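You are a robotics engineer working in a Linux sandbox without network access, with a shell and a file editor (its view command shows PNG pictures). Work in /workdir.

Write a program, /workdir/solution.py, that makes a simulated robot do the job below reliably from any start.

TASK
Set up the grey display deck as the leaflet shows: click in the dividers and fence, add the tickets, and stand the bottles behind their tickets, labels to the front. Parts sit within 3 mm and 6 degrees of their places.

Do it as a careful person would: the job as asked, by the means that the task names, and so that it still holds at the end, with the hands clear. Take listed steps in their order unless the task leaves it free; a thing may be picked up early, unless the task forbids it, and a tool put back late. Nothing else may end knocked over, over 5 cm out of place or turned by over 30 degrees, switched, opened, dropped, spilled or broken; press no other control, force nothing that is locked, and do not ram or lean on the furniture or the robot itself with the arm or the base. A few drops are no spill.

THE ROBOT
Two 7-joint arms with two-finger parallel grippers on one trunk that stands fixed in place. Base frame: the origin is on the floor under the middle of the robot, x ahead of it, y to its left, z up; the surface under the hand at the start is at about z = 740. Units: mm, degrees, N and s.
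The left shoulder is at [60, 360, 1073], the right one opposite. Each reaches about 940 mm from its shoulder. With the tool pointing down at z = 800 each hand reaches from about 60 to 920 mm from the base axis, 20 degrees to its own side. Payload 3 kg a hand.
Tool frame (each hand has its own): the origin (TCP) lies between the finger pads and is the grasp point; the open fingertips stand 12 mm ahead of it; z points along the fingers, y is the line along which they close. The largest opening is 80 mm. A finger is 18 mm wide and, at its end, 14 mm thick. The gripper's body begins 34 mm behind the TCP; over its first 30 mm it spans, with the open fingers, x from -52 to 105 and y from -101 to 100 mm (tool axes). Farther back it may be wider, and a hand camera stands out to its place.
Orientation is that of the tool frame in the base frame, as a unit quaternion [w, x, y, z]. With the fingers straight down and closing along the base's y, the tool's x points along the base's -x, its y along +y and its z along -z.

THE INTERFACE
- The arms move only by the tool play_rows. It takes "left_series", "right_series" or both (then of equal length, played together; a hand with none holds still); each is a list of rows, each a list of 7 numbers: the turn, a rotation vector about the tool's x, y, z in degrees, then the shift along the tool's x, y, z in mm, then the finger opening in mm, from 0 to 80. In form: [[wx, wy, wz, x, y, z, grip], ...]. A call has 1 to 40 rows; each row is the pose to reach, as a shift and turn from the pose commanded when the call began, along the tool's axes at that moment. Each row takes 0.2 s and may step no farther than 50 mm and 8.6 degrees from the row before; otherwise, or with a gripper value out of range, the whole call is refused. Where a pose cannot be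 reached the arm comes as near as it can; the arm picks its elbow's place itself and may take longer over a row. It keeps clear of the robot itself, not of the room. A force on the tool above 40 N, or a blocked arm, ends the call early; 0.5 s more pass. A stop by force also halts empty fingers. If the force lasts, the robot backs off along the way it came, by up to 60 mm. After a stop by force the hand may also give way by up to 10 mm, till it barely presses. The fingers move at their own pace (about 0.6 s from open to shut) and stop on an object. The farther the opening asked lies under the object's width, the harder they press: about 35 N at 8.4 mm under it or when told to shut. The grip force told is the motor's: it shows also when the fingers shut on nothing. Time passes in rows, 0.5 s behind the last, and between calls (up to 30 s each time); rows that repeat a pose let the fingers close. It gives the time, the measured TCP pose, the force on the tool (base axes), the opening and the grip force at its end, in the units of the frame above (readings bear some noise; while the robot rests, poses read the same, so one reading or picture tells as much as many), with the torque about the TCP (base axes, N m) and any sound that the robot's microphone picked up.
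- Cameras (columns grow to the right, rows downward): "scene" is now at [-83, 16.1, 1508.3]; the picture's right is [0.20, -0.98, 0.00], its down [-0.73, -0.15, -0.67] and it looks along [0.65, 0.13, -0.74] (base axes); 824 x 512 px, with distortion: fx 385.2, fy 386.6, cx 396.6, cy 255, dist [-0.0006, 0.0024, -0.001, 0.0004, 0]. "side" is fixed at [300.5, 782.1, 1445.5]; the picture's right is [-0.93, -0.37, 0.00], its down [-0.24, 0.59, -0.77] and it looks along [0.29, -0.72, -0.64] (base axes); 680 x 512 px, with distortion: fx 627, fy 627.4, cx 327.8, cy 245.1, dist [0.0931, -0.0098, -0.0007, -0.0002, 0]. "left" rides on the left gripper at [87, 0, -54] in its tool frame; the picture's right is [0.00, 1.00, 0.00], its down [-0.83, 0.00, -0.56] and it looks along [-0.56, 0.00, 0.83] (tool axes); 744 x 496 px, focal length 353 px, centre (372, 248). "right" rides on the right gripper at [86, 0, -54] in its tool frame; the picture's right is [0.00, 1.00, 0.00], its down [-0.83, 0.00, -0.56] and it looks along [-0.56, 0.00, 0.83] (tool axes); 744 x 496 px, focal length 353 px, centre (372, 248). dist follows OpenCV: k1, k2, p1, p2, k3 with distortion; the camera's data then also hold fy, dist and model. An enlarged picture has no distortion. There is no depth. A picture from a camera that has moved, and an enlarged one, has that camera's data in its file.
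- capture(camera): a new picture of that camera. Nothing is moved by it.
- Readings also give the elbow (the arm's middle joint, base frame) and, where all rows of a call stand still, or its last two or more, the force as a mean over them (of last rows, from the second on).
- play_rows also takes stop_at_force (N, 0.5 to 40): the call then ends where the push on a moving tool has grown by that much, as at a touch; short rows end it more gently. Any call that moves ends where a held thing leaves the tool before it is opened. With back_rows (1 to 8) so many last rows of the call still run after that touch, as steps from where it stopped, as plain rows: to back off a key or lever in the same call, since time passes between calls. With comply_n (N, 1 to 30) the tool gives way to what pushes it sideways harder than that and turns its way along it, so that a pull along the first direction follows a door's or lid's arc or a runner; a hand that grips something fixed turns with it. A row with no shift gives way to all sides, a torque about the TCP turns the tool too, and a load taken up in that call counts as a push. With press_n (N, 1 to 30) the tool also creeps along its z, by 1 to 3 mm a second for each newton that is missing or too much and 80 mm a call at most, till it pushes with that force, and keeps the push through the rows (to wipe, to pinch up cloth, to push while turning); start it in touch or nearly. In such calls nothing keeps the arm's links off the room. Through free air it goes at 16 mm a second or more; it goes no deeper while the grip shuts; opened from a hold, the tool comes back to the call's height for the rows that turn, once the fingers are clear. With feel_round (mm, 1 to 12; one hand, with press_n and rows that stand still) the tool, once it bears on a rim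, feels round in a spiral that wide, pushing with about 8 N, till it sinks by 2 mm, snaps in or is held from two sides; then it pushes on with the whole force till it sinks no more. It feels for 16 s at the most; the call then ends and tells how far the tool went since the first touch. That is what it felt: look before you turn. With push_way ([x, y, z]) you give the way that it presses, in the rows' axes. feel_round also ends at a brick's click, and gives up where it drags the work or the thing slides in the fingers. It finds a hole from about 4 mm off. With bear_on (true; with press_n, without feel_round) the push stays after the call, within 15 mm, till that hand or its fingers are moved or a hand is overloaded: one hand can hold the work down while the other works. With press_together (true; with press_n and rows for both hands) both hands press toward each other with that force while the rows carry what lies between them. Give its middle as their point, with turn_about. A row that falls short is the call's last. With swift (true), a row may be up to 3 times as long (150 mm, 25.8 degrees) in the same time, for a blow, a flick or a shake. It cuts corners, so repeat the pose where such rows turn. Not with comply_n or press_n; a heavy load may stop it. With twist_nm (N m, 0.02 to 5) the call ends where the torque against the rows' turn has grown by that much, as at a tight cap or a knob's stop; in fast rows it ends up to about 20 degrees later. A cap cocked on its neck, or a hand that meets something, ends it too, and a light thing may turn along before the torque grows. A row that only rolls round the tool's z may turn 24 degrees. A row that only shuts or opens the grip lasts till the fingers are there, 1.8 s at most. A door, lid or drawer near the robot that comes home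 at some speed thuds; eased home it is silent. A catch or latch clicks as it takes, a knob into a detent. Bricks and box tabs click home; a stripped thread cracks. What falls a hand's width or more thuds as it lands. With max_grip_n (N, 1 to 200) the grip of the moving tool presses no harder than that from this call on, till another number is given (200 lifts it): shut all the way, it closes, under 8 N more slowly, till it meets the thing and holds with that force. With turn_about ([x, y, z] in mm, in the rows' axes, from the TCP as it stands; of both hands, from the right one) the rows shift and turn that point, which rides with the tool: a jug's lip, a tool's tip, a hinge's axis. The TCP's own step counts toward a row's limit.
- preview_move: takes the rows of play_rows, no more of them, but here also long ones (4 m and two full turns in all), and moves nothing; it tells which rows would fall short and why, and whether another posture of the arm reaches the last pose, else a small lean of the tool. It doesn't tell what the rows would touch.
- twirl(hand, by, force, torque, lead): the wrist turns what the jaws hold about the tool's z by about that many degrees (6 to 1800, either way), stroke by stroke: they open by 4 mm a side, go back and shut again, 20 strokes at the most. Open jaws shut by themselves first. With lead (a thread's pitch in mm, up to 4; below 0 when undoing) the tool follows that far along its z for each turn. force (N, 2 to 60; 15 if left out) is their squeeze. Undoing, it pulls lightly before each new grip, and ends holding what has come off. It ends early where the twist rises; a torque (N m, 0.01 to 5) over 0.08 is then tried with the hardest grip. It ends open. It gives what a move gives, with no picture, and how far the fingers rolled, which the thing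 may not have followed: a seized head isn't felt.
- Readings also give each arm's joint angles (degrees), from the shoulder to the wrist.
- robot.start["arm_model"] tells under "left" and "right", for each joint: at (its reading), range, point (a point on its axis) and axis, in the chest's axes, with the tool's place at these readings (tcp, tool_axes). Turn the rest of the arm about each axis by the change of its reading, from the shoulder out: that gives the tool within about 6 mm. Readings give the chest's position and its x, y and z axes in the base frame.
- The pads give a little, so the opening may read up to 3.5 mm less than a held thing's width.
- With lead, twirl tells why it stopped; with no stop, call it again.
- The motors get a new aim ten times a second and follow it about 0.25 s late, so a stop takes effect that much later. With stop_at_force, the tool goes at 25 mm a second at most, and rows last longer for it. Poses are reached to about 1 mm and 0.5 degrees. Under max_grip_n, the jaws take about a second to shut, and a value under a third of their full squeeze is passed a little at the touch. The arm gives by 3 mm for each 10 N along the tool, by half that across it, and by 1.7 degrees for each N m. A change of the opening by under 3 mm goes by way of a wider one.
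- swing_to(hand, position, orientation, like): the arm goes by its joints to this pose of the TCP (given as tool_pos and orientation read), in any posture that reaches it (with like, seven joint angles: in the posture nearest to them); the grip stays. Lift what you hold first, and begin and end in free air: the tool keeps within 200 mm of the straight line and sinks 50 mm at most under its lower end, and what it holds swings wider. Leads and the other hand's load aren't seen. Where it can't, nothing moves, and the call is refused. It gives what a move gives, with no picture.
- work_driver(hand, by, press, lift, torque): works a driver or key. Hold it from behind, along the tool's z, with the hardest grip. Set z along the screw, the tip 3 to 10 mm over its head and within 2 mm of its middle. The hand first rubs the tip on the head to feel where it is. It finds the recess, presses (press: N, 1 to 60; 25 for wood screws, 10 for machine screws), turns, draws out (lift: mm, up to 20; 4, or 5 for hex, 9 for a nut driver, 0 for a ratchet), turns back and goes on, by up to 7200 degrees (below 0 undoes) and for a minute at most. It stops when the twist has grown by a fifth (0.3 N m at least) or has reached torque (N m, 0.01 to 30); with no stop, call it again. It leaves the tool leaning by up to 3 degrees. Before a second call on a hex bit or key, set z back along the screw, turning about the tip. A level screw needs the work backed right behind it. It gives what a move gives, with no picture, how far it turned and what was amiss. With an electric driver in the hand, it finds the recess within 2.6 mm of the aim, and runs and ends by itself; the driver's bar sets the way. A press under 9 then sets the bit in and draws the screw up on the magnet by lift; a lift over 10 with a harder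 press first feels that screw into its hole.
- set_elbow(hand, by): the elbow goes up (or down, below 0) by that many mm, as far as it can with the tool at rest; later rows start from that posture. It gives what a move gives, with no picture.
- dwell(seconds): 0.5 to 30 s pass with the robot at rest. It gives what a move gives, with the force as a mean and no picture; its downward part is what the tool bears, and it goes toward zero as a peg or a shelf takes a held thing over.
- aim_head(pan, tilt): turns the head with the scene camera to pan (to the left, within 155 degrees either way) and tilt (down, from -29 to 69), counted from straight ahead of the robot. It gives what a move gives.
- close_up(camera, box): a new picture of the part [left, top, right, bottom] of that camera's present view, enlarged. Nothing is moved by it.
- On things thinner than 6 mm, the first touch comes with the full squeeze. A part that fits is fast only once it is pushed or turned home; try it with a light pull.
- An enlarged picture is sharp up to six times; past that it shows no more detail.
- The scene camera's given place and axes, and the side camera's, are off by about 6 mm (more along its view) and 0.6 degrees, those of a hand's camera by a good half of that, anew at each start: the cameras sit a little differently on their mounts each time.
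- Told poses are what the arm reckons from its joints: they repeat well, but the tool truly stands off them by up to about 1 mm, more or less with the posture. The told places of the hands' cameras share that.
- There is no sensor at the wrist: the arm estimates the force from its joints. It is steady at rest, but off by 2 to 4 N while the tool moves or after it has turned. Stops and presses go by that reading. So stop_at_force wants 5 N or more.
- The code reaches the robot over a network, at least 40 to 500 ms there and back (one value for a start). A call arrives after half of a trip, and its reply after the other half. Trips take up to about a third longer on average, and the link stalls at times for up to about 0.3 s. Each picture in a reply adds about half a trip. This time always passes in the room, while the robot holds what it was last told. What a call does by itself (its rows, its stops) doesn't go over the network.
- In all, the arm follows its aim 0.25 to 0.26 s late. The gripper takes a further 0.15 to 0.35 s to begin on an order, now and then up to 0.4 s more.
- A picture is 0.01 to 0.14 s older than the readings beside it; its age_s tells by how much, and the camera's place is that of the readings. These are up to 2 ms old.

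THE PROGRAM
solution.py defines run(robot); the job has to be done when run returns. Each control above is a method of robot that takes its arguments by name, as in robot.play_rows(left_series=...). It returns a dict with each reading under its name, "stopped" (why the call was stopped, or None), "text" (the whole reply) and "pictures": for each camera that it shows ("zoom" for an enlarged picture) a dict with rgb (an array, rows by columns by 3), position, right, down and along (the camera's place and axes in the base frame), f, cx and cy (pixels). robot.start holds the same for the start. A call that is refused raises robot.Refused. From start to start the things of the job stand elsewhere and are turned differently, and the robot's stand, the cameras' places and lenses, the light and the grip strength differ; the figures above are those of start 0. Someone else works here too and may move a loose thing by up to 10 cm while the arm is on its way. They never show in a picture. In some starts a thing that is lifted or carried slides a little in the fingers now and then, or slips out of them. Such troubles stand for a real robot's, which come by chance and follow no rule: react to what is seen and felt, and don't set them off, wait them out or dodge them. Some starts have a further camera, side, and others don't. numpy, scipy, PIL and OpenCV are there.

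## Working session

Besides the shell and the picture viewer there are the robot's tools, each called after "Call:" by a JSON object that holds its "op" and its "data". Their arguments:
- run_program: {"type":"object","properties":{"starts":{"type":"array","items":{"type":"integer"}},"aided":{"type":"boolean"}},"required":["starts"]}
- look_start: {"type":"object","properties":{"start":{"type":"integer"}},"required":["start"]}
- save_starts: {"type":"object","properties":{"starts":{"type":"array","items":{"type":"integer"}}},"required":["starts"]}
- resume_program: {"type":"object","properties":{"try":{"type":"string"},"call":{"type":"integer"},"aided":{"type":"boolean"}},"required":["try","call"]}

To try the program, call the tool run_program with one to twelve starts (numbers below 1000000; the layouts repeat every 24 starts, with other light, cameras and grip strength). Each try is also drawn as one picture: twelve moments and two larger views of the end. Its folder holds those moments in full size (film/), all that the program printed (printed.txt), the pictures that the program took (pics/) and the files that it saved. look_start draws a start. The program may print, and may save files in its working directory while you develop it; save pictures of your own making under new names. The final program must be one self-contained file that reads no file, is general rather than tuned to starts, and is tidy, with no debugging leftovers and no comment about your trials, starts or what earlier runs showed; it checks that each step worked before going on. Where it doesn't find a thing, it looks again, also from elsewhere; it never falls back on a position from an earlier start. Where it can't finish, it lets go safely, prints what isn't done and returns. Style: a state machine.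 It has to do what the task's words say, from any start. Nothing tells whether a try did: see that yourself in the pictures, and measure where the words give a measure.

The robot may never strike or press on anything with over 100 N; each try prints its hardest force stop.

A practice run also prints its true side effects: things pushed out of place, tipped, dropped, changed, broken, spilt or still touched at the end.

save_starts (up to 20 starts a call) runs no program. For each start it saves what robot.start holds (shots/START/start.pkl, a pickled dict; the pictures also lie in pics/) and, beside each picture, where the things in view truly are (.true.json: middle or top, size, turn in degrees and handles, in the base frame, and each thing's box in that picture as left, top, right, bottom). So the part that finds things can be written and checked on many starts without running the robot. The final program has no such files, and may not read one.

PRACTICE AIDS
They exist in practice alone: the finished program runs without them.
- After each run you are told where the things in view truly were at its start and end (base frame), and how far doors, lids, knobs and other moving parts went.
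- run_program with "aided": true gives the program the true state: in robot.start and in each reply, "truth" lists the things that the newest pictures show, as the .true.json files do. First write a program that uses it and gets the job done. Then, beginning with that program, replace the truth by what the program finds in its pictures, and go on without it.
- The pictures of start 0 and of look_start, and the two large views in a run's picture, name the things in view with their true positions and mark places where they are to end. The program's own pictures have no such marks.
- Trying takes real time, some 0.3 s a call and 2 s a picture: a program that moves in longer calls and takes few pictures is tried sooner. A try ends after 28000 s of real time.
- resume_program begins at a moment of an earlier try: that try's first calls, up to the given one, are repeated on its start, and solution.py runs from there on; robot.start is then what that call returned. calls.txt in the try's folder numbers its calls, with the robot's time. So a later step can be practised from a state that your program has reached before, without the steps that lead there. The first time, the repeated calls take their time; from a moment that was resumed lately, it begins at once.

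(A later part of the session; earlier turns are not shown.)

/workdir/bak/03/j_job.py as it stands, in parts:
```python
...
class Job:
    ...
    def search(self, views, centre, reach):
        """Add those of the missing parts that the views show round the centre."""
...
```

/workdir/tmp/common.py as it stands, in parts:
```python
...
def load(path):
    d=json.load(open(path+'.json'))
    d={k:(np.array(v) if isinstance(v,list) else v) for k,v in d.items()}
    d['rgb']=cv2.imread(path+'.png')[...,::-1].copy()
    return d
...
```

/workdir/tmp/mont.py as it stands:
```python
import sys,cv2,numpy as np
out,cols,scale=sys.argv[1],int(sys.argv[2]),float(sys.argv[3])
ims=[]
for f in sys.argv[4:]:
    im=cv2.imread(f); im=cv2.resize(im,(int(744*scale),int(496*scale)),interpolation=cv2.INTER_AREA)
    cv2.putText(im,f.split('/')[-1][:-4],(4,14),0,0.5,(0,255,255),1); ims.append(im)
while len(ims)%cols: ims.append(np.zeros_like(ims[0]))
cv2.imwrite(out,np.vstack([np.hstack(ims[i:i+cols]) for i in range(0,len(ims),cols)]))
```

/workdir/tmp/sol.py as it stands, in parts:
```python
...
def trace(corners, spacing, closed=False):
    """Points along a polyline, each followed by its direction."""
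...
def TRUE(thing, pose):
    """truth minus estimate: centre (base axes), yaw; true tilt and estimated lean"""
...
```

```bash
cd /workdir && python3 - <<'EOF'
import glob,re,numpy as np
for f in sorted(glob.glob('runs/0*/log.txt')):
    last=''
    L=open(f).read().split('\n')
    for i,l in enumerate(L):
        if '==' in l: last=l.split('==')[1].split('cost')[0]
        m=re.search(r'kept (\S+) \[(.*?)\] TRUE d\[(.*?)\] yaw (\S+) tilt (\S+)/(\S+)',l)
        if m:
            d=np.array(m[3].split(),float); 
            s=re.search(r'slid (\S+)',L[i+1]) 
            if np.abs(d).max()>2.6 or abs(float(m[5])-float(m[6]))>2.5 or (s and float(s[1])>float(m[1])+0.05):
                print(f.split('/')[1],last,l[:130]); print('                    ',L[i+1][:130])
EOF
ls runs/020_start15/pics | sed -n 1,400p | awk -F_ '$1>=240 && $1<=246'
```

```text
018_start10  the fence right  117 198s   kept 0.73 [-0.3 -0.9  0.3 -0.  -0.  -0.1] TRUE d[-0.5  9.8  0.3] yaw 0 tilt 1/0.2
                     117 198s   slid 0.99 [ 9.8 -0.7  0.7 -0.1 -0.4  0.2] TRUE d[-0.3 -0.2 -0.1] yaw 0 tilt 1/0.6
018_start10  the whitener ticket right  173 269s   kept 0.88 [ 0.   0.4  0.4  0.   0.  -0.1] TRUE d[-0.6  3.2  0.6] yaw 0 tilt 0/0.2
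                     173 269s   slid 0.72 [-2.9  0.3 -1.8 -0.2  4.6 -0. ] TRUE d[-0.6  1.7  2.8] yaw 0 tilt 0/4.5
018_start10  the whitener ticket right  176 270s   kept 0.92 [ 0.1  0.4  0.6  0.   0.  -0.1] TRUE d[-0.5  3.6 -0.1] yaw -0 tilt 0/0.3
                     176 270s   slid 0.89 [-3.1  0.2  0.7 -0.3 -0.1 -0.1] TRUE d[-0.5  0.3 -0.2] yaw -0 tilt 0/0.2
018_start10  the rose ticket right  198 308s   kept 0.77 [ 0.3  0.9  0.5 -0.   0.  -0.1] TRUE d[-0.3  3.3  0.3] yaw -0 tilt 0/0.3
                     198 308s   slid 0.88 [-3.3  0.9  0.6 -0.1  0.3 -0.1] TRUE d[-0.3 -0.3  0.2] yaw -0 tilt 0/0.5
018_start10  the back rose bottle right  353 542s   kept 0.66 [ 0.8 -0.3 -0.5  0.   0.   0. ] TRUE d[-0.6  0.8  0.7] yaw -1 tilt 0/0.2
                     353 542s   slid 0.73 [ 0.3 -0.4 -0.  -0.1  0.5  0. ] TRUE d[-0.5  0.7  0.2] yaw -1 tilt 0/0.7
018_start10  the front pine bottle left  398 616s   kept 0.60 [1.3 0.2 0.4 0.  0.  0. ] TRUE d[-0.9 -0.1  0.3] yaw -0 tilt 1/0.4
                     398 616s   slid 0.68 [ 1.2  0.6  0.7  0.4  0.3 -0. ] TRUE d[-0.6 -0.1  0. ] yaw -0 tilt 1/0.7
018_start10  the front whitener bottle left  435 679s   kept 0.64 [2.9 0.7 0.4 0.  0.  0. ] TRUE d[ 2.2  0.5 -7.1] yaw 11 tilt 0/0.3
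                     435 679s   slid 0.75 [ 1.   0.9 -6.   0.   0.1 -0. ] TRUE d[ 0.4  0.7 -0.7] yaw 11 tilt 0/0.3
018_start10  the front whitener bottle left  440 684s   kept 0.75 [ 0.6 -0.3  0.9  0.   0.   0. ] TRUE d[ 0.5  0.6 -1. ] yaw -1 tilt 0/0.3
                     440 684s   slid 0.81 [ 1.4 -0.3  1.3  0.  -0.1  0. ] TRUE d[ 1.2  0.6 -1.5] yaw -1 tilt 0/0.4
018_start5  the pine ticket left  160 300s   kept 0.78 [-0.6 -0.4  0.6  0.  -0.   0.1] TRUE d[ 0.2 -1.8 -0.4] yaw -0 tilt 0/0.1
                     160 300s   slid 0.88 [ 3.5 -0.4 -0.3  0.1 -1.7  0.1] TRUE d[0.1 1.7 0.5] yaw -0 tilt 0/1.7
018_start5  the back rose bottle left  233 427s   kept 0.64 [ 0.4  1.2 -0.2  0.   0.   0. ] TRUE d[ 0.3  0.3 -0.2] yaw 6 tilt 0/0.1
                     233 427s   slid 0.75 [-0.   2.  -0.2  0.6  0.2 -0. ] TRUE d[ 0.2  0.4 -0.2] yaw 6 tilt 0/0.5
018_start6  the fence right  103 184s   kept 0.55 [-0.6  0.9  0.2 -0.  -0.  -0. ] TRUE d[-0.2  6.9  0.2] yaw -0 tilt 0/0.1
                     103 184s   slid 0.99 [ 6.   0.7  0.1 -0.2 -0.  -0. ] TRUE d[-0.2  0.3  0.2] yaw -0 tilt 0/0.3
018_start6  the back rose bottle left  209 345s   kept 0.64 [-0.2  0.2 -0.5  0.   0.   0. ] TRUE d[ 0.4 -0.4  0.5] yaw -0 tilt 1/0.3
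                     209 345s   slid 0.84 [-1.2  0.8 -0.7  0.5  0.5  0. ] TRUE d[-0.  -0.4  0.7] yaw -0 tilt 1/0.8
018_start6  the back whitener bottle left  299 492s   kept 0.61 [ 0.2  0.2 -0.3  0.   0.   0. ] TRUE d[ 0.9  0.  -0.4] yaw -0 tilt 0/0.2
                     299 492s   slid 0.69 [ 0.  -0.2 -0.6 -0.4 -0.  -0. ] TRUE d[ 0.7  0.2 -0.1] yaw -0 tilt 0/0.6
018_start6  the front whitener bottle left  343 567s   kept 0.67 [ 1.8 -0.7  0.9  0.   0.   0. ] TRUE d[ 1.2  0.5 -0.6] yaw 0 tilt 1/0.5
                     343 567s   slid 0.83 [ 1.8 -1.3  0.8 -0.6 -0.1 -0. ] TRUE d[ 1.   0.6 -0.5] yaw 0 tilt 1/0.6
018_start7  the pine ticket left  158 259s   kept 0.78 [ 0.1 -0.9  0.  -0.  -0.   0.2] TRUE d[-0.1 -3.5  1.5] yaw -0 tilt 0/0.1
                     158 259s   slid 0.89 [ 4.6 -0.8 -0.8 -0.  -1.9  0.3] TRUE d[-0.1  0.5  2.3] yaw -0 tilt 0/2.0
018_start7  the pine ticket left  163 262s   kept 0.87 [ 0.8 -0.1  0.7 -0.   0.  -0. ] TRUE d[0.1 0.5 1.5] yaw -0 tilt 2/0.3
                     163 262s   slid 0.93 [ 0.1 -0.1  1.7  0.   2.6 -0. ] TRUE d[0.2 0.7 0.5] yaw -0 tilt 2/2.9
018_start7  the back rose bottle left  219 353s   kept 0.73 [ 0.7 -0.3  0.3  0.   0.   0. ] TRUE d[0.5 0.1 0.5] yaw -1 tilt 0/0.5
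                     219 353s   slid 0.79 [ 1.  -0.3  0.1 -0.1 -0.3  0. ] TRUE d[0.4 0.2 0.7] yaw -1 tilt 0/0.3
018_start7  the front whitener bottle left  365 582s   kept 0.54 [ 1.8 -0.7  0.5  0.   0.   0. ] TRUE d[1.1 0.  0. ] yaw 0 tilt 0/0.2
                     365 582s   slid 0.87 [ 1.4 -1.1  1.4 -0.3  0.6  0. ] TRUE d[ 1.3 -0.  -0.8] yaw 0 tilt 0/0.7
018_start8  the fence right  122 214s   kept 0.75 [-0.2 -0.8  0.5 -0.  -0.  -0. ] TRUE d[-0.8  7.6  0.1] yaw 0 tilt 0/0.2
                     122 214s   slid 0.94 [ 7.9 -0.7  0.7 -0.1 -0.2  0.1] TRUE d[-0.7 -0.5 -0.1] yaw -0 tilt 0/0.4
018_start8  the fence right  127 217s   kept 0.50 [ 0.1  0.2 -0.7  0.  -0.  -0.1] TRUE d[-0.4  0.9  1.5] yaw 0 tilt 7/0.1
                     127 217s   slid 0.75 [ 3.4  0.1 -0.5  0.1 -5.6 -0.2] TRUE d[-0.5 -0.8  1.4] yaw 0 tilt 7/5.5
018_start8  the fence right  136 244s   kept 0.47 [ 0.6  0.1 -0.3  0.  -0.  -0. ] TRUE d[-0.2  0.   3.7] yaw -0 tilt 9/0.3
                     136 244s   slid 0.96 [ 3.3  0.   3.5 -0.1 -8.3 -0. ] TRUE d[-0.2 -0.3  0. ] yaw -0 tilt 9/8.6
018_start8  the fence right  141 247s   kept 0.60 [ 1.  -0.  -0.3  0.   0.  -0.2] TRUE d[-0.6 -0.3  1.8] yaw 0 tilt 7/0.2
                     141 247s   slid 0.81 [ 3.1 -0.1 -0.3 -0.  -5.7 -0.1] TRUE d[-0.7 -0.8  1.9] yaw 0 tilt 7/5.6
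018_start8  the fence right  150 267s   kept 0.54 [-0.2  0.4 -0.5  0.   0.   0.1] TRUE d[-0.3  1.7  2.8] yaw -0 tilt 8/0.1
                     150 267s   slid 0.96 [ 3.6  0.4  2.8  0.2 -8.1 -0. ] TRUE d[-0.3  0.1 -0.3] yaw -0 tilt 8/8.2
018_start8  the fence right  155 270s   kept 0.70 [ 0.6 -0.1 -0.7  0.   0.  -0. ] TRUE d[-0.2  0.3  2.2] yaw -0 tilt 5/0.1
                     155 270s   slid 0.72 [  0.6  -0.1 -14.2   0.1   0.2   0. ] TRUE d[-0.3  0.2 15.6] yaw -0 tilt 5/0.3
018_start9  the fence right  107 195s   kept 0.65 [ 0.  -0.6  0.9  0.  -0.  -0.2] TRUE d[-0.1  6.3 -0.4] yaw 0 tilt 0/0.2
                     107 195s   slid 0.94 [-7.  -0.4  0.9  0.3 -0.  -0.2] TRUE d[-0.2 -0.7 -0.4] yaw 0 tilt 0/0.5
018_start9  the back whitener bottle left  265 428s   kept 0.62 [0.5 0.8 0.6 0.  0.  0. ] TRUE d[ 0.3 -1.1 -0.2] yaw 1 tilt 0/0.5
                     265 428s   slid 0.70 [ 0.5  0.7  1.5 -0.2  0.4  0. ] TRUE d[ 0.9 -1.1 -1.1] yaw 1 tilt 0/0.1
018_start9  the back pine bottle left  302 492s   kept 0.56 [-0.4 -1.  -0.5  0.   0.   0. ] TRUE d[-0.4 -0.8  0.2] yaw -2 tilt 1/0.0
                     302 492s   slid 0.68 [ 6.9 -0.7  0.4 -0.  -2.6 -0. ] TRUE d[ 3.6 -0.5 -0.6] yaw -2 tilt 1/2.6
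018_start9  the back pine bottle left  307 496s   kept 0.66 [-0.3 -0.5 -0.   0.   0.   0. ] TRUE d[ 1.8 -1.3  0.8] yaw -0 tilt 3/0.1
                     307 496s   slid 0.70 [-2.6 -1.1  0.3 -0.3  1.2  0. ] TRUE d[ 1.  -1.5  0.5] yaw -0 tilt 3/1.2
019_start6  the right divider right  104 211s   kept 0.76 [ 0.  -0.5 -0.1  0.   0.  -0.2] TRUE d[-0.4 -2.2  0.3] yaw 0 tilt 0/0.1
                     104 211s   slid 0.85 [ 2.4 -0.3  0.5  0.2  0.8 -0.2] TRUE d[ 1.2  0.1 -0.3] yaw 0 tilt 0/0.8
019_start6  the right divider right  163 324s   kept 0.88 [-0.2  0.3  0.5  0.  -0.  -0. ] TRUE d[ 0.7  0.1 -0.3] yaw -0 tilt 0/0.2
                     163 324s   slid 0.95 [ 0.3  0.1  0.6 -0.2 -1.2 -0.1] TRUE d[ 0.6  0.1 -0.4] yaw -0 tilt 0/1.1
020_start11  the left divider left  86 203s   kept 0.85 [ 1.1 -0.8  0.6  0.   0.   0.1] TRUE d[-0.4 -0.5 -0.8] yaw -0 tilt 0/0.2
                     86 203s   slid 0.92 [ 1.1 -1.   0.8 -0.3  0.1  0.2] TRUE d[-0.3 -0.5 -1. ] yaw -0 tilt 0/0.1
020_start11  the right divider right  187 414s   kept 0.79 [ 0.2 -0.4  1.2 -0.  -0.  -0.1] TRUE d[-0.1 -0.7 -0.7] yaw 0 tilt 1/0.5
                     187 414s   slid 0.87 [-0.2 -0.2  1.9  0.2  0.6 -0.2] TRUE d[-0.2 -0.7 -1.4] yaw 0 tilt 1/0.3
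020_start12  the right divider right  77 179s   kept 0.46 [-0.1  0.2 -0.6  0.  -0.   0.1] TRUE d[  1.9   4.3 -14.8] yaw 0 tilt 4/0.1
                     77 179s   slid 0.66 [ -7.4  -0.5 -11.8  -0.6  10.   -0. ] TRUE d[ 1.   2.3 -3.2] yaw 0 tilt 4/10.1
020_start12  the right divider right  81 186s   kept 0.84 [-0.1 -0.1 -0.2 -0.   0.   0.1] TRUE d[ 1.9  0.1 -1.9] yaw -0 tilt 6/0.1
                     81 186s   slid 0.90 [ 1.  -0.1 -3.8 -0.2 -8.  -0.1] TRUE d[-1.1  0.2  1. ] yaw 0 tilt 6/8.1
020_start12  the fence right  192 421s   kept 0.82 [ 0.1 -0.2 -0.2  0.  -0.   0.1] TRUE d[0.1 5.8 0.9] yaw -0 tilt 0/0.4
                     192 421s   slid 0.86 [ 4.9 -0.3 -0.2 -0.   0.2 -0. ] TRUE d[0.1 0.8 0.9] yaw 0 tilt 0/0.6
020_start12  the fence right  196 425s   kept 0.84 [-0.5  0.4 -0.2  0.  -0.   0.1] TRUE d[0.3 6.  0.4] yaw -0 tilt 0/0.2
                     196 425s   slid 0.92 [ 5.1  0.2 -0.4 -0.1  0.3 -0.1] TRUE d[0.1 0.3 0.5] yaw 0 tilt 0/0.2
020_start12  the whitener ticket left  223 464s   kept 0.92 [-0.2  0.2  1.   0.  -0.   0.1] TRUE d[-0.3  0.9  0.2] yaw -0 tilt 0/0.2
                     223 464s   slid 0.98 [-0.4  0.1  0.4 -0.1  2.3  0. ] TRUE d[-0.3  1.4  0.8] yaw -0 tilt 0/2.4
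020_start13  the left divider left  121 288s   kept 0.83 [0.5 0.1 0.5 0.  0.  0. ] TRUE d[-0.3 -0.   0.5] yaw -0 tilt 0/0.1
                     121 288s   slid 0.91 [ 0.1  0.1  1.3 -0.   1.   0. ] TRUE d[-0.3 -0.  -0.3] yaw -0 tilt 0/0.9
020_start13  the left divider left  175 419s   kept 0.80 [ 0.1  0.1  0.6  0.  -0.  -0. ] TRUE d[-0.2  0.7  0.2] yaw 0 tilt 0/0.3
                     175 419s   slid 0.89 [-0.4  0.1  1.7 -0.1  1.1 -0. ] TRUE d[-0.1  0.6 -0.9] yaw 0 tilt 0/1.1
020_start13  the fence right  299 742s   kept 0.68 [-0.4  1.   0.3 -0.   0.  -0.3] TRUE d[-0.6  4.   1.1] yaw 0 tilt 1/0.3
                     299 742s   slid 0.85 [-4.5  0.7  0.4 -0.   0.4 -0. ] TRUE d[-0.3  0.1  0.9] yaw 0 tilt 1/0.6
020_start14  the fence left  369 846s   kept 0.53 [-0.9  0.4  0.9 -0.  -0.  -0.1] TRUE d[-0.6 -2.7 -0.2] yaw -0 tilt 0/0.2
                     369 846s   slid 0.83 [-4.1  0.2  0.3 -0.3 -1.   0. ] TRUE d[-0.7  0.8  0.4] yaw -0 tilt 0/0.9
020_start15  the fence left  196 444s   kept 0.66 [-0.1  0.3  0.8  0.   0.  -0.1] TRUE d[-0.9 -5.3  0. ] yaw 0 tilt 0/0.4
                     196 444s   slid 0.85 [ 7.1  0.4  0.9  0.2 -0.  -0.1] TRUE d[-0.8  0.8 -0. ] yaw 0 tilt 0/0.2
020_start15  the whitener ticket left  245 531s   kept 0.77 [-0.  -0.1  0.1  0.   0.   0. ] TRUE d[-0.6  1.8  1.3] yaw -0 tilt 0/0.1
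                     245 531s   slid 0.85 [-7.7 -0.1  1.1  0.1  8.6 -0.2] TRUE d[-0.6 -3.   0.5] yaw 0 tilt 0/8.7
020_start16  the left divider right  175 403s   kept 0.79 [ 0.4 -0.3  0.2 -0.   0.   0.3] TRUE d[ 0.4 -0.6 -7.1] yaw -0 tilt 0/0.1
                     175 403s   slid 0.79 [ 0.4 -0.3  0.2  0.1 -0.1  0.3] TRUE d[ 0.4 -0.6 -7. ] yaw -0 tilt 0/0.1
020_start16  the left divider right  181 411s   kept 0.86 [-0.4  0.1  0.3  0.   0.  -0.2] TRUE d[ 0.2 -0.6 -6.1] yaw 0 tilt 1/0.4
                     181 411s   slid 0.86 [-0.1  0.1  0.3 -0.  -1.4 -0.3] TRUE d[-0.3 -0.6 -6.1] yaw 0 tilt 1/1.7
020_start16  the right divider left  266 580s   kept 0.82 [ 1.  -0.7  0.9  0.  -0.   0.2] TRUE d[ 0.3 -0.1 -6.8] yaw -0 tilt 0/0.2
                     266 580s   slid 0.83 [ 0.8 -0.4  0.9  0.3  0.3  0.2] TRUE d[ 0.2 -0.1 -6.8] yaw -0 tilt 0/0.6
020_start16  the right divider left  272 587s   kept 0.94 [-0.3  0.5  0.7 -0.   0.  -0.1] TRUE d[ 0.  -0.3 -7.3] yaw -0 tilt 0/0.3
                     272 587s   slid 0.97 [  8.2   0.4   3.9  -0.2 -10.   -0.1] TRUE d[  3.5  -0.3 -10. ] yaw -0 tilt 0/10.2
020_start16  the fence right  313 668s   kept 0.81 [ 0.9 -1.   1.2 -0.   0.   0.2] TRUE d[-0.   0.5 -6.2] yaw 0 tilt 0/0.2
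                     313 668s   slid 0.80 [ 0.9 -0.8  1.1  0.  -0.2  0. ] TRUE d[-0.2  0.4 -6.1] yaw 0 tilt 0/0.1
020_start16  the fence right  318 671s   kept 0.74 [-0.8  0.   0.2 -0.  -0.   0.1] TRUE d[ 0.6 -0.5 -7. ] yaw -0 tilt 0/0.2
                     318 671s   slid 0.76 [-0.9  0.2 -0.1 -0.1 -0.3 -0.2] TRUE d[ 0.4 -0.6 -6.8] yaw 0 tilt 0/0.3
020_start16  the whitener ticket right  339 698s   kept 0.75 [ 0.3 -0.8 -0.7  0.   0.  -0.1] TRUE d[ 0.6  4.  -5.1] yaw 1 tilt 0/0.3
                     339 698s   slid 0.70 [-10.   -0.3  -5.7   0.4   2.4  -0.1] TRUE d[ 0.  -5.4 -0.1] yaw 1 tilt 0/2.3
020_start16  the whitener ticket right  344 701s   kept 0.74 [ 0.1 -0.2  0.1 -0.   0.   0. ] TRUE d[-0.1  4.1 -6. ] yaw 1 tilt 0/0.4
                     344 701s   slid 0.82 [-2.9 -0.2 -2.6  0.  -8.6  0.5] TRUE d[-0.  -1.8 -3.1] yaw 0 tilt 0/8.7
020_start16  the whitener ticket right  352 710s   kept 0.54 [ 1.1 -0.1 -0.4 -0.  -0.   0.1] TRUE d[  0.2  -1.9 -13.7] yaw -0 tilt 10/0.1
                     352 710s   slid 0.83 [-0.2  0.1 -6.6  0.2  8.4  0.4] TRUE d[ 0.1 -0.4 -7.3] yaw -1 tilt 10/8.4
020_start16  the whitener ticket right  355 712s   kept 0.86 [-1.  -0.2 -0.4 -0.   0.   0. ] TRUE d[ 0.3 -1.1 -6.8] yaw -1 tilt 1/0.3
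                     355 712s   slid 0.92 [-0.8 -0.2 -2.7 -0.1 -0.7  0.1] TRUE d[ 0.3 -1.2 -4.4] yaw -1 tilt 1/1.0
243_left.json
243_left.png
244_zoom.json
244_zoom.png
246_left.json
246_left.png
```

```bash
cd /workdir && head -8 runs/020_start16/log.txt | cut -c1-170; grep -n "press_n" runs/020_start16/trace.txt | head -3 | cut -c1-330; python3 tmp/mont.py tmp/m1.png 2 0.9 runs/020_start15/pics/243_left.png runs/020_start15/pics/244_zoom.png runs/020_start15/pics/255_left.png runs/020_start15/pics/256_zoom.png; ls runs/020_start15/pics | awk -F_ '$1>=250 && $1<=259'
```

```text
39 73s floor 764.2 [0.5 0.1 4.2]
40 74s deck [587.8  50.5 764.2   0.    0.    0.1] [ 0.  -0.5 -0. ]
43 86s anchor 0.9956803455723542
44 86s lanes (np.float64(5.087255077436566), ('pine', 'whitener', 'rose')) (np.float64(2.23921576020075), ('rose', 'whitener', 'pine'))
44 86s   guess whitener bottle 1.64 0.74 [452. -67. 769.]
44 86s   guess whitener bottle 1.53 0.68 [625. 328. 769.]
44 86s   guess rose bottle 1.15 0.73 [866. 361. 769.]
44 86s   guess pine bottle 1.12 0.73 [601. 234. 767.]
38:38 71s cpu0.0 play_rows l n6 p[656.3  50.7 780.4] z[   1    0 -100] q[32 45 -5 97  6 38 24] f[0 0 3] gap 0.0 press_n=6 | 
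39:39 73s cpu0.0 play_rows l n6 p[656.2  50.7 776.6] z[   0    0 -100] q[32 45 -5 97  7 38 24] f[0 0 4] gap 0.0 press_n=6 | 
104:71 174s cpu0.0 play_rows l n4 p[624.1  94.  778. ] z[  -1    0 -100] q[ 17  39   8 109  -8  33 -26] f[ 2  0 -1] gap 20.0 press_n=6 | [ WARN:0@0.084] global loadsave.cpp:275 findDecoder imread_('runs/020_start15/pics/255_left.png'): can't open/read file: check file path/integrity
Traceback (most recent call last):
  File "/workdir/tmp/mont.py", line 5, in <module>
    im=cv2.imread(f); im=cv2.resize(im,(int(744*scale),int(496*scale)),interpolation=cv2.INTER_AREA)
                         ~~~~~~~~~~^^^^^^^^^^^^^^^^^^^^^^^^^^^^^^^^^^^^^^^^^^^^^^^^^^^^^^^^^^^^^^^^^
cv2.error: OpenCV(4.12.0) /io/opencv/modules/imgproc/src/resize.cpp:4208: error: (-215:Assertion failed) !ssize.empty() in function 'resize'
```

```bash
cd /workdir && ls runs/020_start15/pics | awk -F_ '$1+0>=238 && $1+0<=260' | grep png; python3 tmp/mont.py tmp/m1.png 2 0.9 runs/020_start15/pics/243_left.png runs/020_start15/pics/244_zoom.png runs/020_start15/pics/24[01]_*.png
```

```text
243_left.png
244_zoom.png
246_left.png
248_left.png
260_right.png[ WARN:0@0.063] global loadsave.cpp:275 findDecoder imread_('runs/020_start15/pics/24[01]_*.png'): can't open/read file: check file path/integrity
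Traceback (most recent call last):
  File "/workdir/tmp/mont.py", line 5, in <module>
    im=cv2.imread(f); im=cv2.resize(im,(int(744*scale),int(496*scale)),interpolation=cv2.INTER_AREA)
                         ~~~~~~~~~~^^^^^^^^^^^^^^^^^^^^^^^^^^^^^^^^^^^^^^^^^^^^^^^^^^^^^^^^^^^^^^^^^
cv2.error: OpenCV(4.12.0) /io/opencv/modules/imgproc/src/resize.cpp:4208: error: (-215:Assertion failed) !ssize.empty() in function 'resize'
```

```bash
cd /workdir && ls runs/020_start15/pics | grep png | tr '\n' ' '; sed -n 236,250p runs/020_start15/calls.txt | cut -c1-120
```

```text
000_left.png 000_right.png 000_scene.png 000_side.png 004_scene.png 005_zoom.png 006_zoom.png 010_right.png 012_right.png 015_right.png 018_right.png 021_right.png 024_right.png 031_left.png 033_left.png 036_left.png 038_left.png 041_left.png 044_left.png 055_zoom.png 056_zoom.png 060_right.png 062_right.png 073_right.png 076_right.png 078_right.png 081_zoom.png 084_right.png 086_right.png 092_right.png 093_zoom.png 101_right.png 102_zoom.png 109_right.png 110_zoom.png 112_right.png 114_right.png 125_right.png 127_right.png 129_right.png 133_zoom.png 137_right.png 139_right.png 144_right.png 145_zoom.png 151_right.png 152_zoom.png 161_right.png 162_zoom.png 166_right.png 168_right.png 178_right.png 180_right.png 182_right.png 186_zoom.png 190_right.png 192_right.png 204_left.png 220_left.png 222_left.png 229_left.png 230_zoom.png 234_left.png 235_zoom.png 243_left.png 244_zoom.png 246_left.png 248_left.png 260_right.png 263_right.png 265_right.png 267_zoom.png 271_left.png 273_left.png 278_left.png 279_zoom.png 281_left.png 282_zoom.png 295_left.png 296_zoom.png 299_right.png 301_right.png 307_right.png 308_zoom.png 310_right.png 311_zoom.png 320_right.png 321_zoom.png 323_right.png 325_right.png 338_left.png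 340_left.png 343_left.png 345_zoom.png 347_right.png 349_right.png 354_right.png 355_zoom.png 357_right.png 358_zoom.png 369_right.png 370_zoom.png 236 519.9 s capture
237 522.3 s play_rows
238 523.8 s play_rows
239 525.4 s play_rows
240 528.6 s play_rows
241 528.9 s capture
242 529.5 s close_up
243 531.3 s play_rows
244 531.8 s capture
245 532.4 s close_up
246 534.4 s play_rows
247 535.4 s play_rows
248 536.5 s play_rows
249 538.5 s play_rows
250 541.1 s play_rows
```

```bash
cd /workdir && P=runs/020_start15/pics; python3 tmp/mont.py tmp/m1.png 2 0.9 $P/281_left.png $P/282_zoom.png $P/295_left.png $P/296_zoom.png && echo ok
```

```text
ok
```

View /workdir/tmp/m1.png

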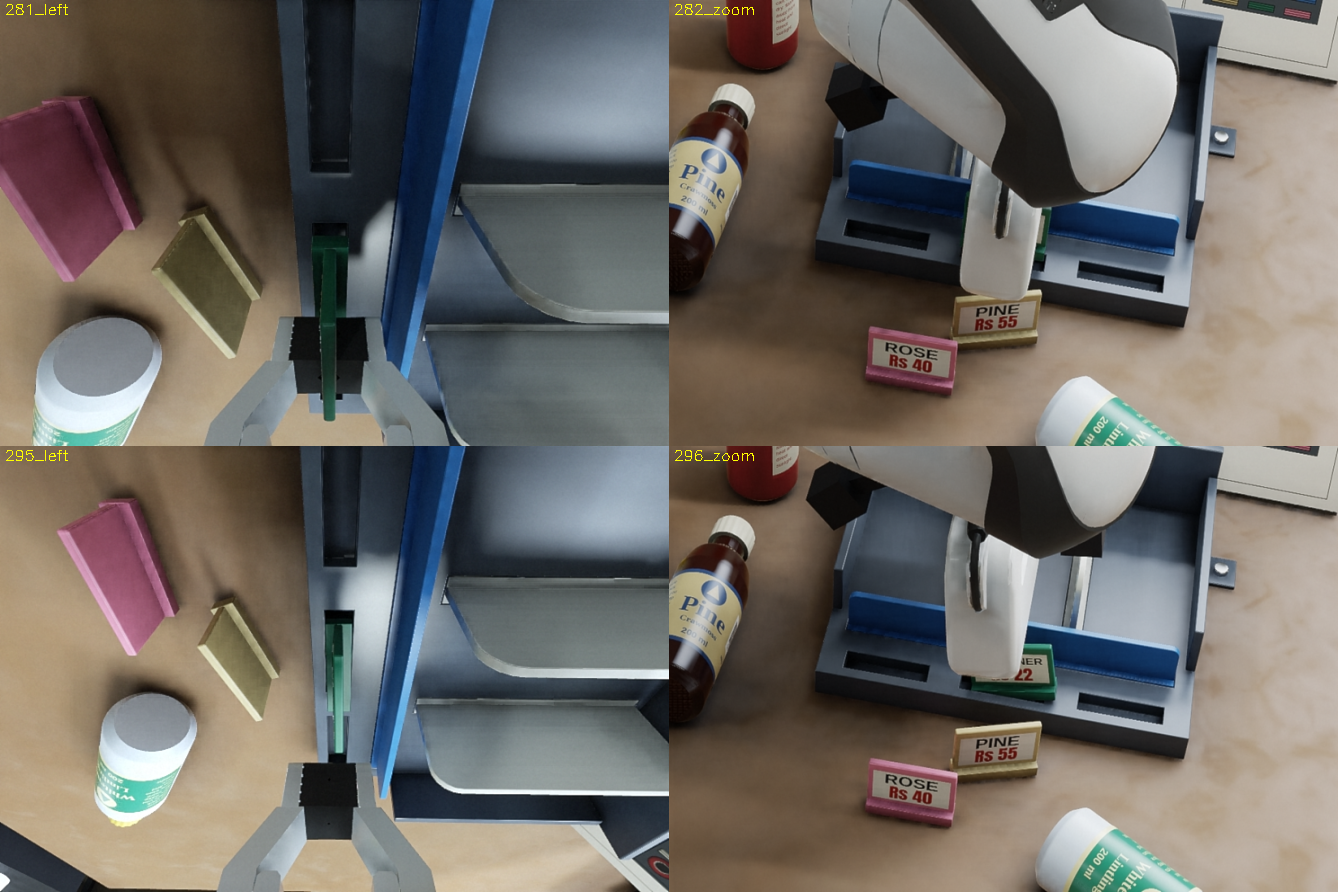

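```bash
cd /workdir && cat > tmp/slides.py <<'EOF'
import glob,re,pickle,sys,numpy as np
np.set_printoptions(suppress=True,precision=1)
for d in sorted(sum([glob.glob(f'/workdir/runs/{p}_*') for p in sys.argv[1:]],[])):
    try: T=pickle.load(open(d+'/truths.pkl','rb'))
    except Exception: continue
    held={}; n=0
    for l in open(d+'/trace.txt'):
        m=re.match(r'(\d+) (\d+)s \S+ (\w+) (\w) n(\d+) p\[(.*?)\] z\[(.*?)\].* gap (\S+) (\S*)',l)
        if not m: continue
        c=int(m[1]); p=np.array(m[6].split(),float); z=np.array(m[7].split(),float)/100; gap=float(m[8]); s=m[4]
        if not (3<gap<4.2 or 26<gap<27.5 or 45<gap<46.5): held.pop(s,None); continue
        if c not in T: continue
        ts=[t for t in T[c] if 'centre' in t and np.linalg.norm(t['centre']-p)<90 and (('bottle' in t['name'])==(gap>10))]
        if s in held: ts=[t for t in ts if t['name']==held[s][0]]
        if not ts: continue
        t=min(ts,key=lambda t:np.linalg.norm(t['centre']-p)); v=np.array(t['centre'])-p; a=v@z; r=np.linalg.norm(v-a*z)
        now=(t['name'],a,r,t['tilt'],c,v)
        if s in held:
            o=held[s]
            if (abs(a-o[1])>1.9 or abs(r-o[2])>1.9) and not m[9].startswith(('press','stop')): print(d[-11:],o[4],'->',c,t['name'][:22],'along %.1f>%.1f side %.1f>%.1f tilt %s>%s'%(o[1],a,o[2],r,o[3],t['tilt']),v,'n'+m[5])
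        else: n+=1
        held[s]=now
    print(d[-11:],'holds',n)
EOF
python3 tmp/slides.py 016 017 018 019 020
```

```text
/016_start4 holds 0
017_start10 holds 0
017_start11 holds 0
017_start12 holds 0
/017_start5 holds 0
/017_start6 holds 0
/017_start7 holds 0
/017_start8 holds 0
/017_start9 holds 0
018_start10 holds 0
/018_start5 holds 0
/018_start6 holds 0
/018_start7 holds 0
/018_start8 holds 0
/018_start9 holds 0
/019_start6 holds 0
020_start11 holds 0
020_start12 holds 0
020_start13 holds 0
020_start14 holds 0
020_start15 holds 0
020_start16 holds 0
```

```bash
cd /workdir && sed -n 300,304p runs/020_start15/trace.txt | cut -c1-200; python3 -c "
import pickle
T=pickle.load(open('runs/020_start15/truths.pkl','rb')); print(len(T), list(T)[:40]); print(T[244][:2])"
```

```text
204 455s cpu0.0 play_rows l n5 p[630.3  55.7 779.9] z[   0    0 -100] q[ 37  42  -9 103  11  36 -68] f[2 1 2] gap 3.4 stop_at_force=9 | 
    #   lowered False 0.6 [2.  0.6 1.5] False
205 457s cpu0.0 play_rows l n9 p[630.3  56.2 778.9] z[   0    0 -100] q[ 37  42  -9 103  11  35 -68] f[-9  4 23] gap 3.4 press_n=22 | heard: snap
    #   pressed -0.4 [-8.6  4.  22.6] True
206 459s cpu0.0 play_rows l n1 p[630.7  56.  777.9] z[   0    0 -100] q[ 37  42  -9 103  11  35 -68] f[ 1 -1  1] gap 18.4  | 
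98 [3, 4, 5, 8, 10, 12, 14, 17, 19, 24, 26, 28, 30, 32, 35, 43, 44, 47, 49, 58, 60, 62, 64, 66, 68, 73, 74, 81, 82, 88, 89, 91, 93, 102, 104, 106, 109, 112, 114, 119]
[{'name': 'pine price ticket', 'centre': [554.0, 48.0, 759.0], 'size': [50.0, 12.0, 38.0], 'yaw': -71.0, 'tilt': 0, 'foot_top_z': [740.0, 778.0]}, {'name': 'small pine disinfectant bottle', 'centre': [614.0, 240.0, 762.0], 'size': [48.0, 48.0, 142.0], 'yaw': -94.0, 'tilt': 91, 'foot_top_z': [728.0, 796.0]}]
```

```bash
cd /workdir && cat > tmp/slides.py <<'EOF'
import glob,re,pickle,sys,numpy as np
np.set_printoptions(suppress=True,precision=1)
for d in sorted(sum([glob.glob(f'/workdir/runs/{p}_*') for p in sys.argv[1:]],[])):
    try: T=pickle.load(open(d+'/truths.pkl','rb'))
    except Exception: continue
    held={}; n=0; last=None; out=[]
    def geo(ts,p,z,gap,name=None):
        ts=[t for t in ts if 'centre' in t and np.linalg.norm(t['centre']-p)<90 and (('bottle' in t['name'])==(gap>10)) and name in (None,t['name'])]
        if not ts: return None
        t=min(ts,key=lambda t:np.linalg.norm(t['centre']-p)); v=np.array(t['centre'])-p; a=v@z
        return t['name'],a,np.linalg.norm(v-a*z),t['tilt'],v
    tool={}
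    for l in open(d+'/trace.txt'):
        m=re.match(r'(\d+) (\d+)s \S+ (\w+) (\w) n(\d+) p\[(.*?)\] z\[(.*?)\].* gap (\S+) (\S*)',l)
        if m:
            p=np.array(m[6].split(),float); z=np.array(m[7].split(),float)/100; gap=float(m[8]); s=m[4]; tool[s]=(p,z,gap)
            if not (3<gap<4.2 or 26<gap<27.5 or 45<gap<46.5) or m[9].startswith('press'): held.pop(s,None)
            elif s not in held and m[5]=='1' and last:
                g=geo(last,p,z,gap)
                if g: held[s]=(g,int(m[1])); n+=1
            continue
        m=re.match(r'(\d+) \S+ \S+ capture (\w)',l)
        if m and int(m[1]) in T:
            c=int(m[1]); last=T[c]; s=m[2]
            if s in held:
                o,c0=held[s]; g=geo(last,*tool[s],o[0])
                if g:
                    if abs(g[1]-o[1])>1.7 or abs(g[2]-o[2])>1.7 or abs(g[3]-o[3])>1.5: out.append('   %d>%d %s along %.1f>%.1f side %.1f>%.1f tilt %s>%s'%(c0,c,o[0][:22],o[1],g[1],o[2],g[2],o[3],g[3]))
                    held[s]=(g,c)
    print(d[-11:],'holds',n,*out,sep='\n' if out else ' ') if not out else print(d[-11:],'holds',n,'\n'+'\n'.join(out))
EOF
python3 tmp/slides.py 016 017 018 019 020
```

```text
/016_start4 holds 2
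017_start10 holds 0
017_start11 holds 0
017_start12 holds 0
/017_start5 holds 0
/017_start6 holds 0
/017_start7 holds 0
/017_start8 holds 0
/017_start9 holds 0
018_start10 holds 21 
   431>434 small fabric whitener  along 66.2>72.6 side 1.6>0.7 tilt 0>0
/018_start5 holds 22 
   159>164 pine price ticket along 10.6>11.1 side 1.4>2.7 tilt 0>2
   183>186 rose price ticket along 11.2>11.3 side 2.4>0.7 tilt 0>0
   270>273 small pine disinfectan along 65.8>67.5 side 0.6>0.6 tilt 0>0
/018_start6 holds 18
/018_start7 holds 22 
   157>162 pine price ticket along 9.5>10.0 side 4.5>4.7 tilt 0>2
/018_start8 holds 6 
   121>126 front fence along 12.5>11.9 side 7.3>8.8 tilt 0>7
   138>140 front fence along -5.4>8.3 side 6.8>10.2 tilt 9>7
   152>154 front fence along -6.1>5.9 side 5.6>11.9 tilt 8>5
/018_start9 holds 19 
   301>306 small pine disinfectan along 66.3>66.2 side 0.6>0.4 tilt 1>3
   404>407 small pine disinfectan along 65.9>69.5 side 0.9>0.9 tilt 0>0
/019_start6 holds 14
020_start11 holds 16
020_start12 holds 9
020_start13 holds 16
020_start14 holds 13
020_start15 holds 12
020_start16 holds 9
```

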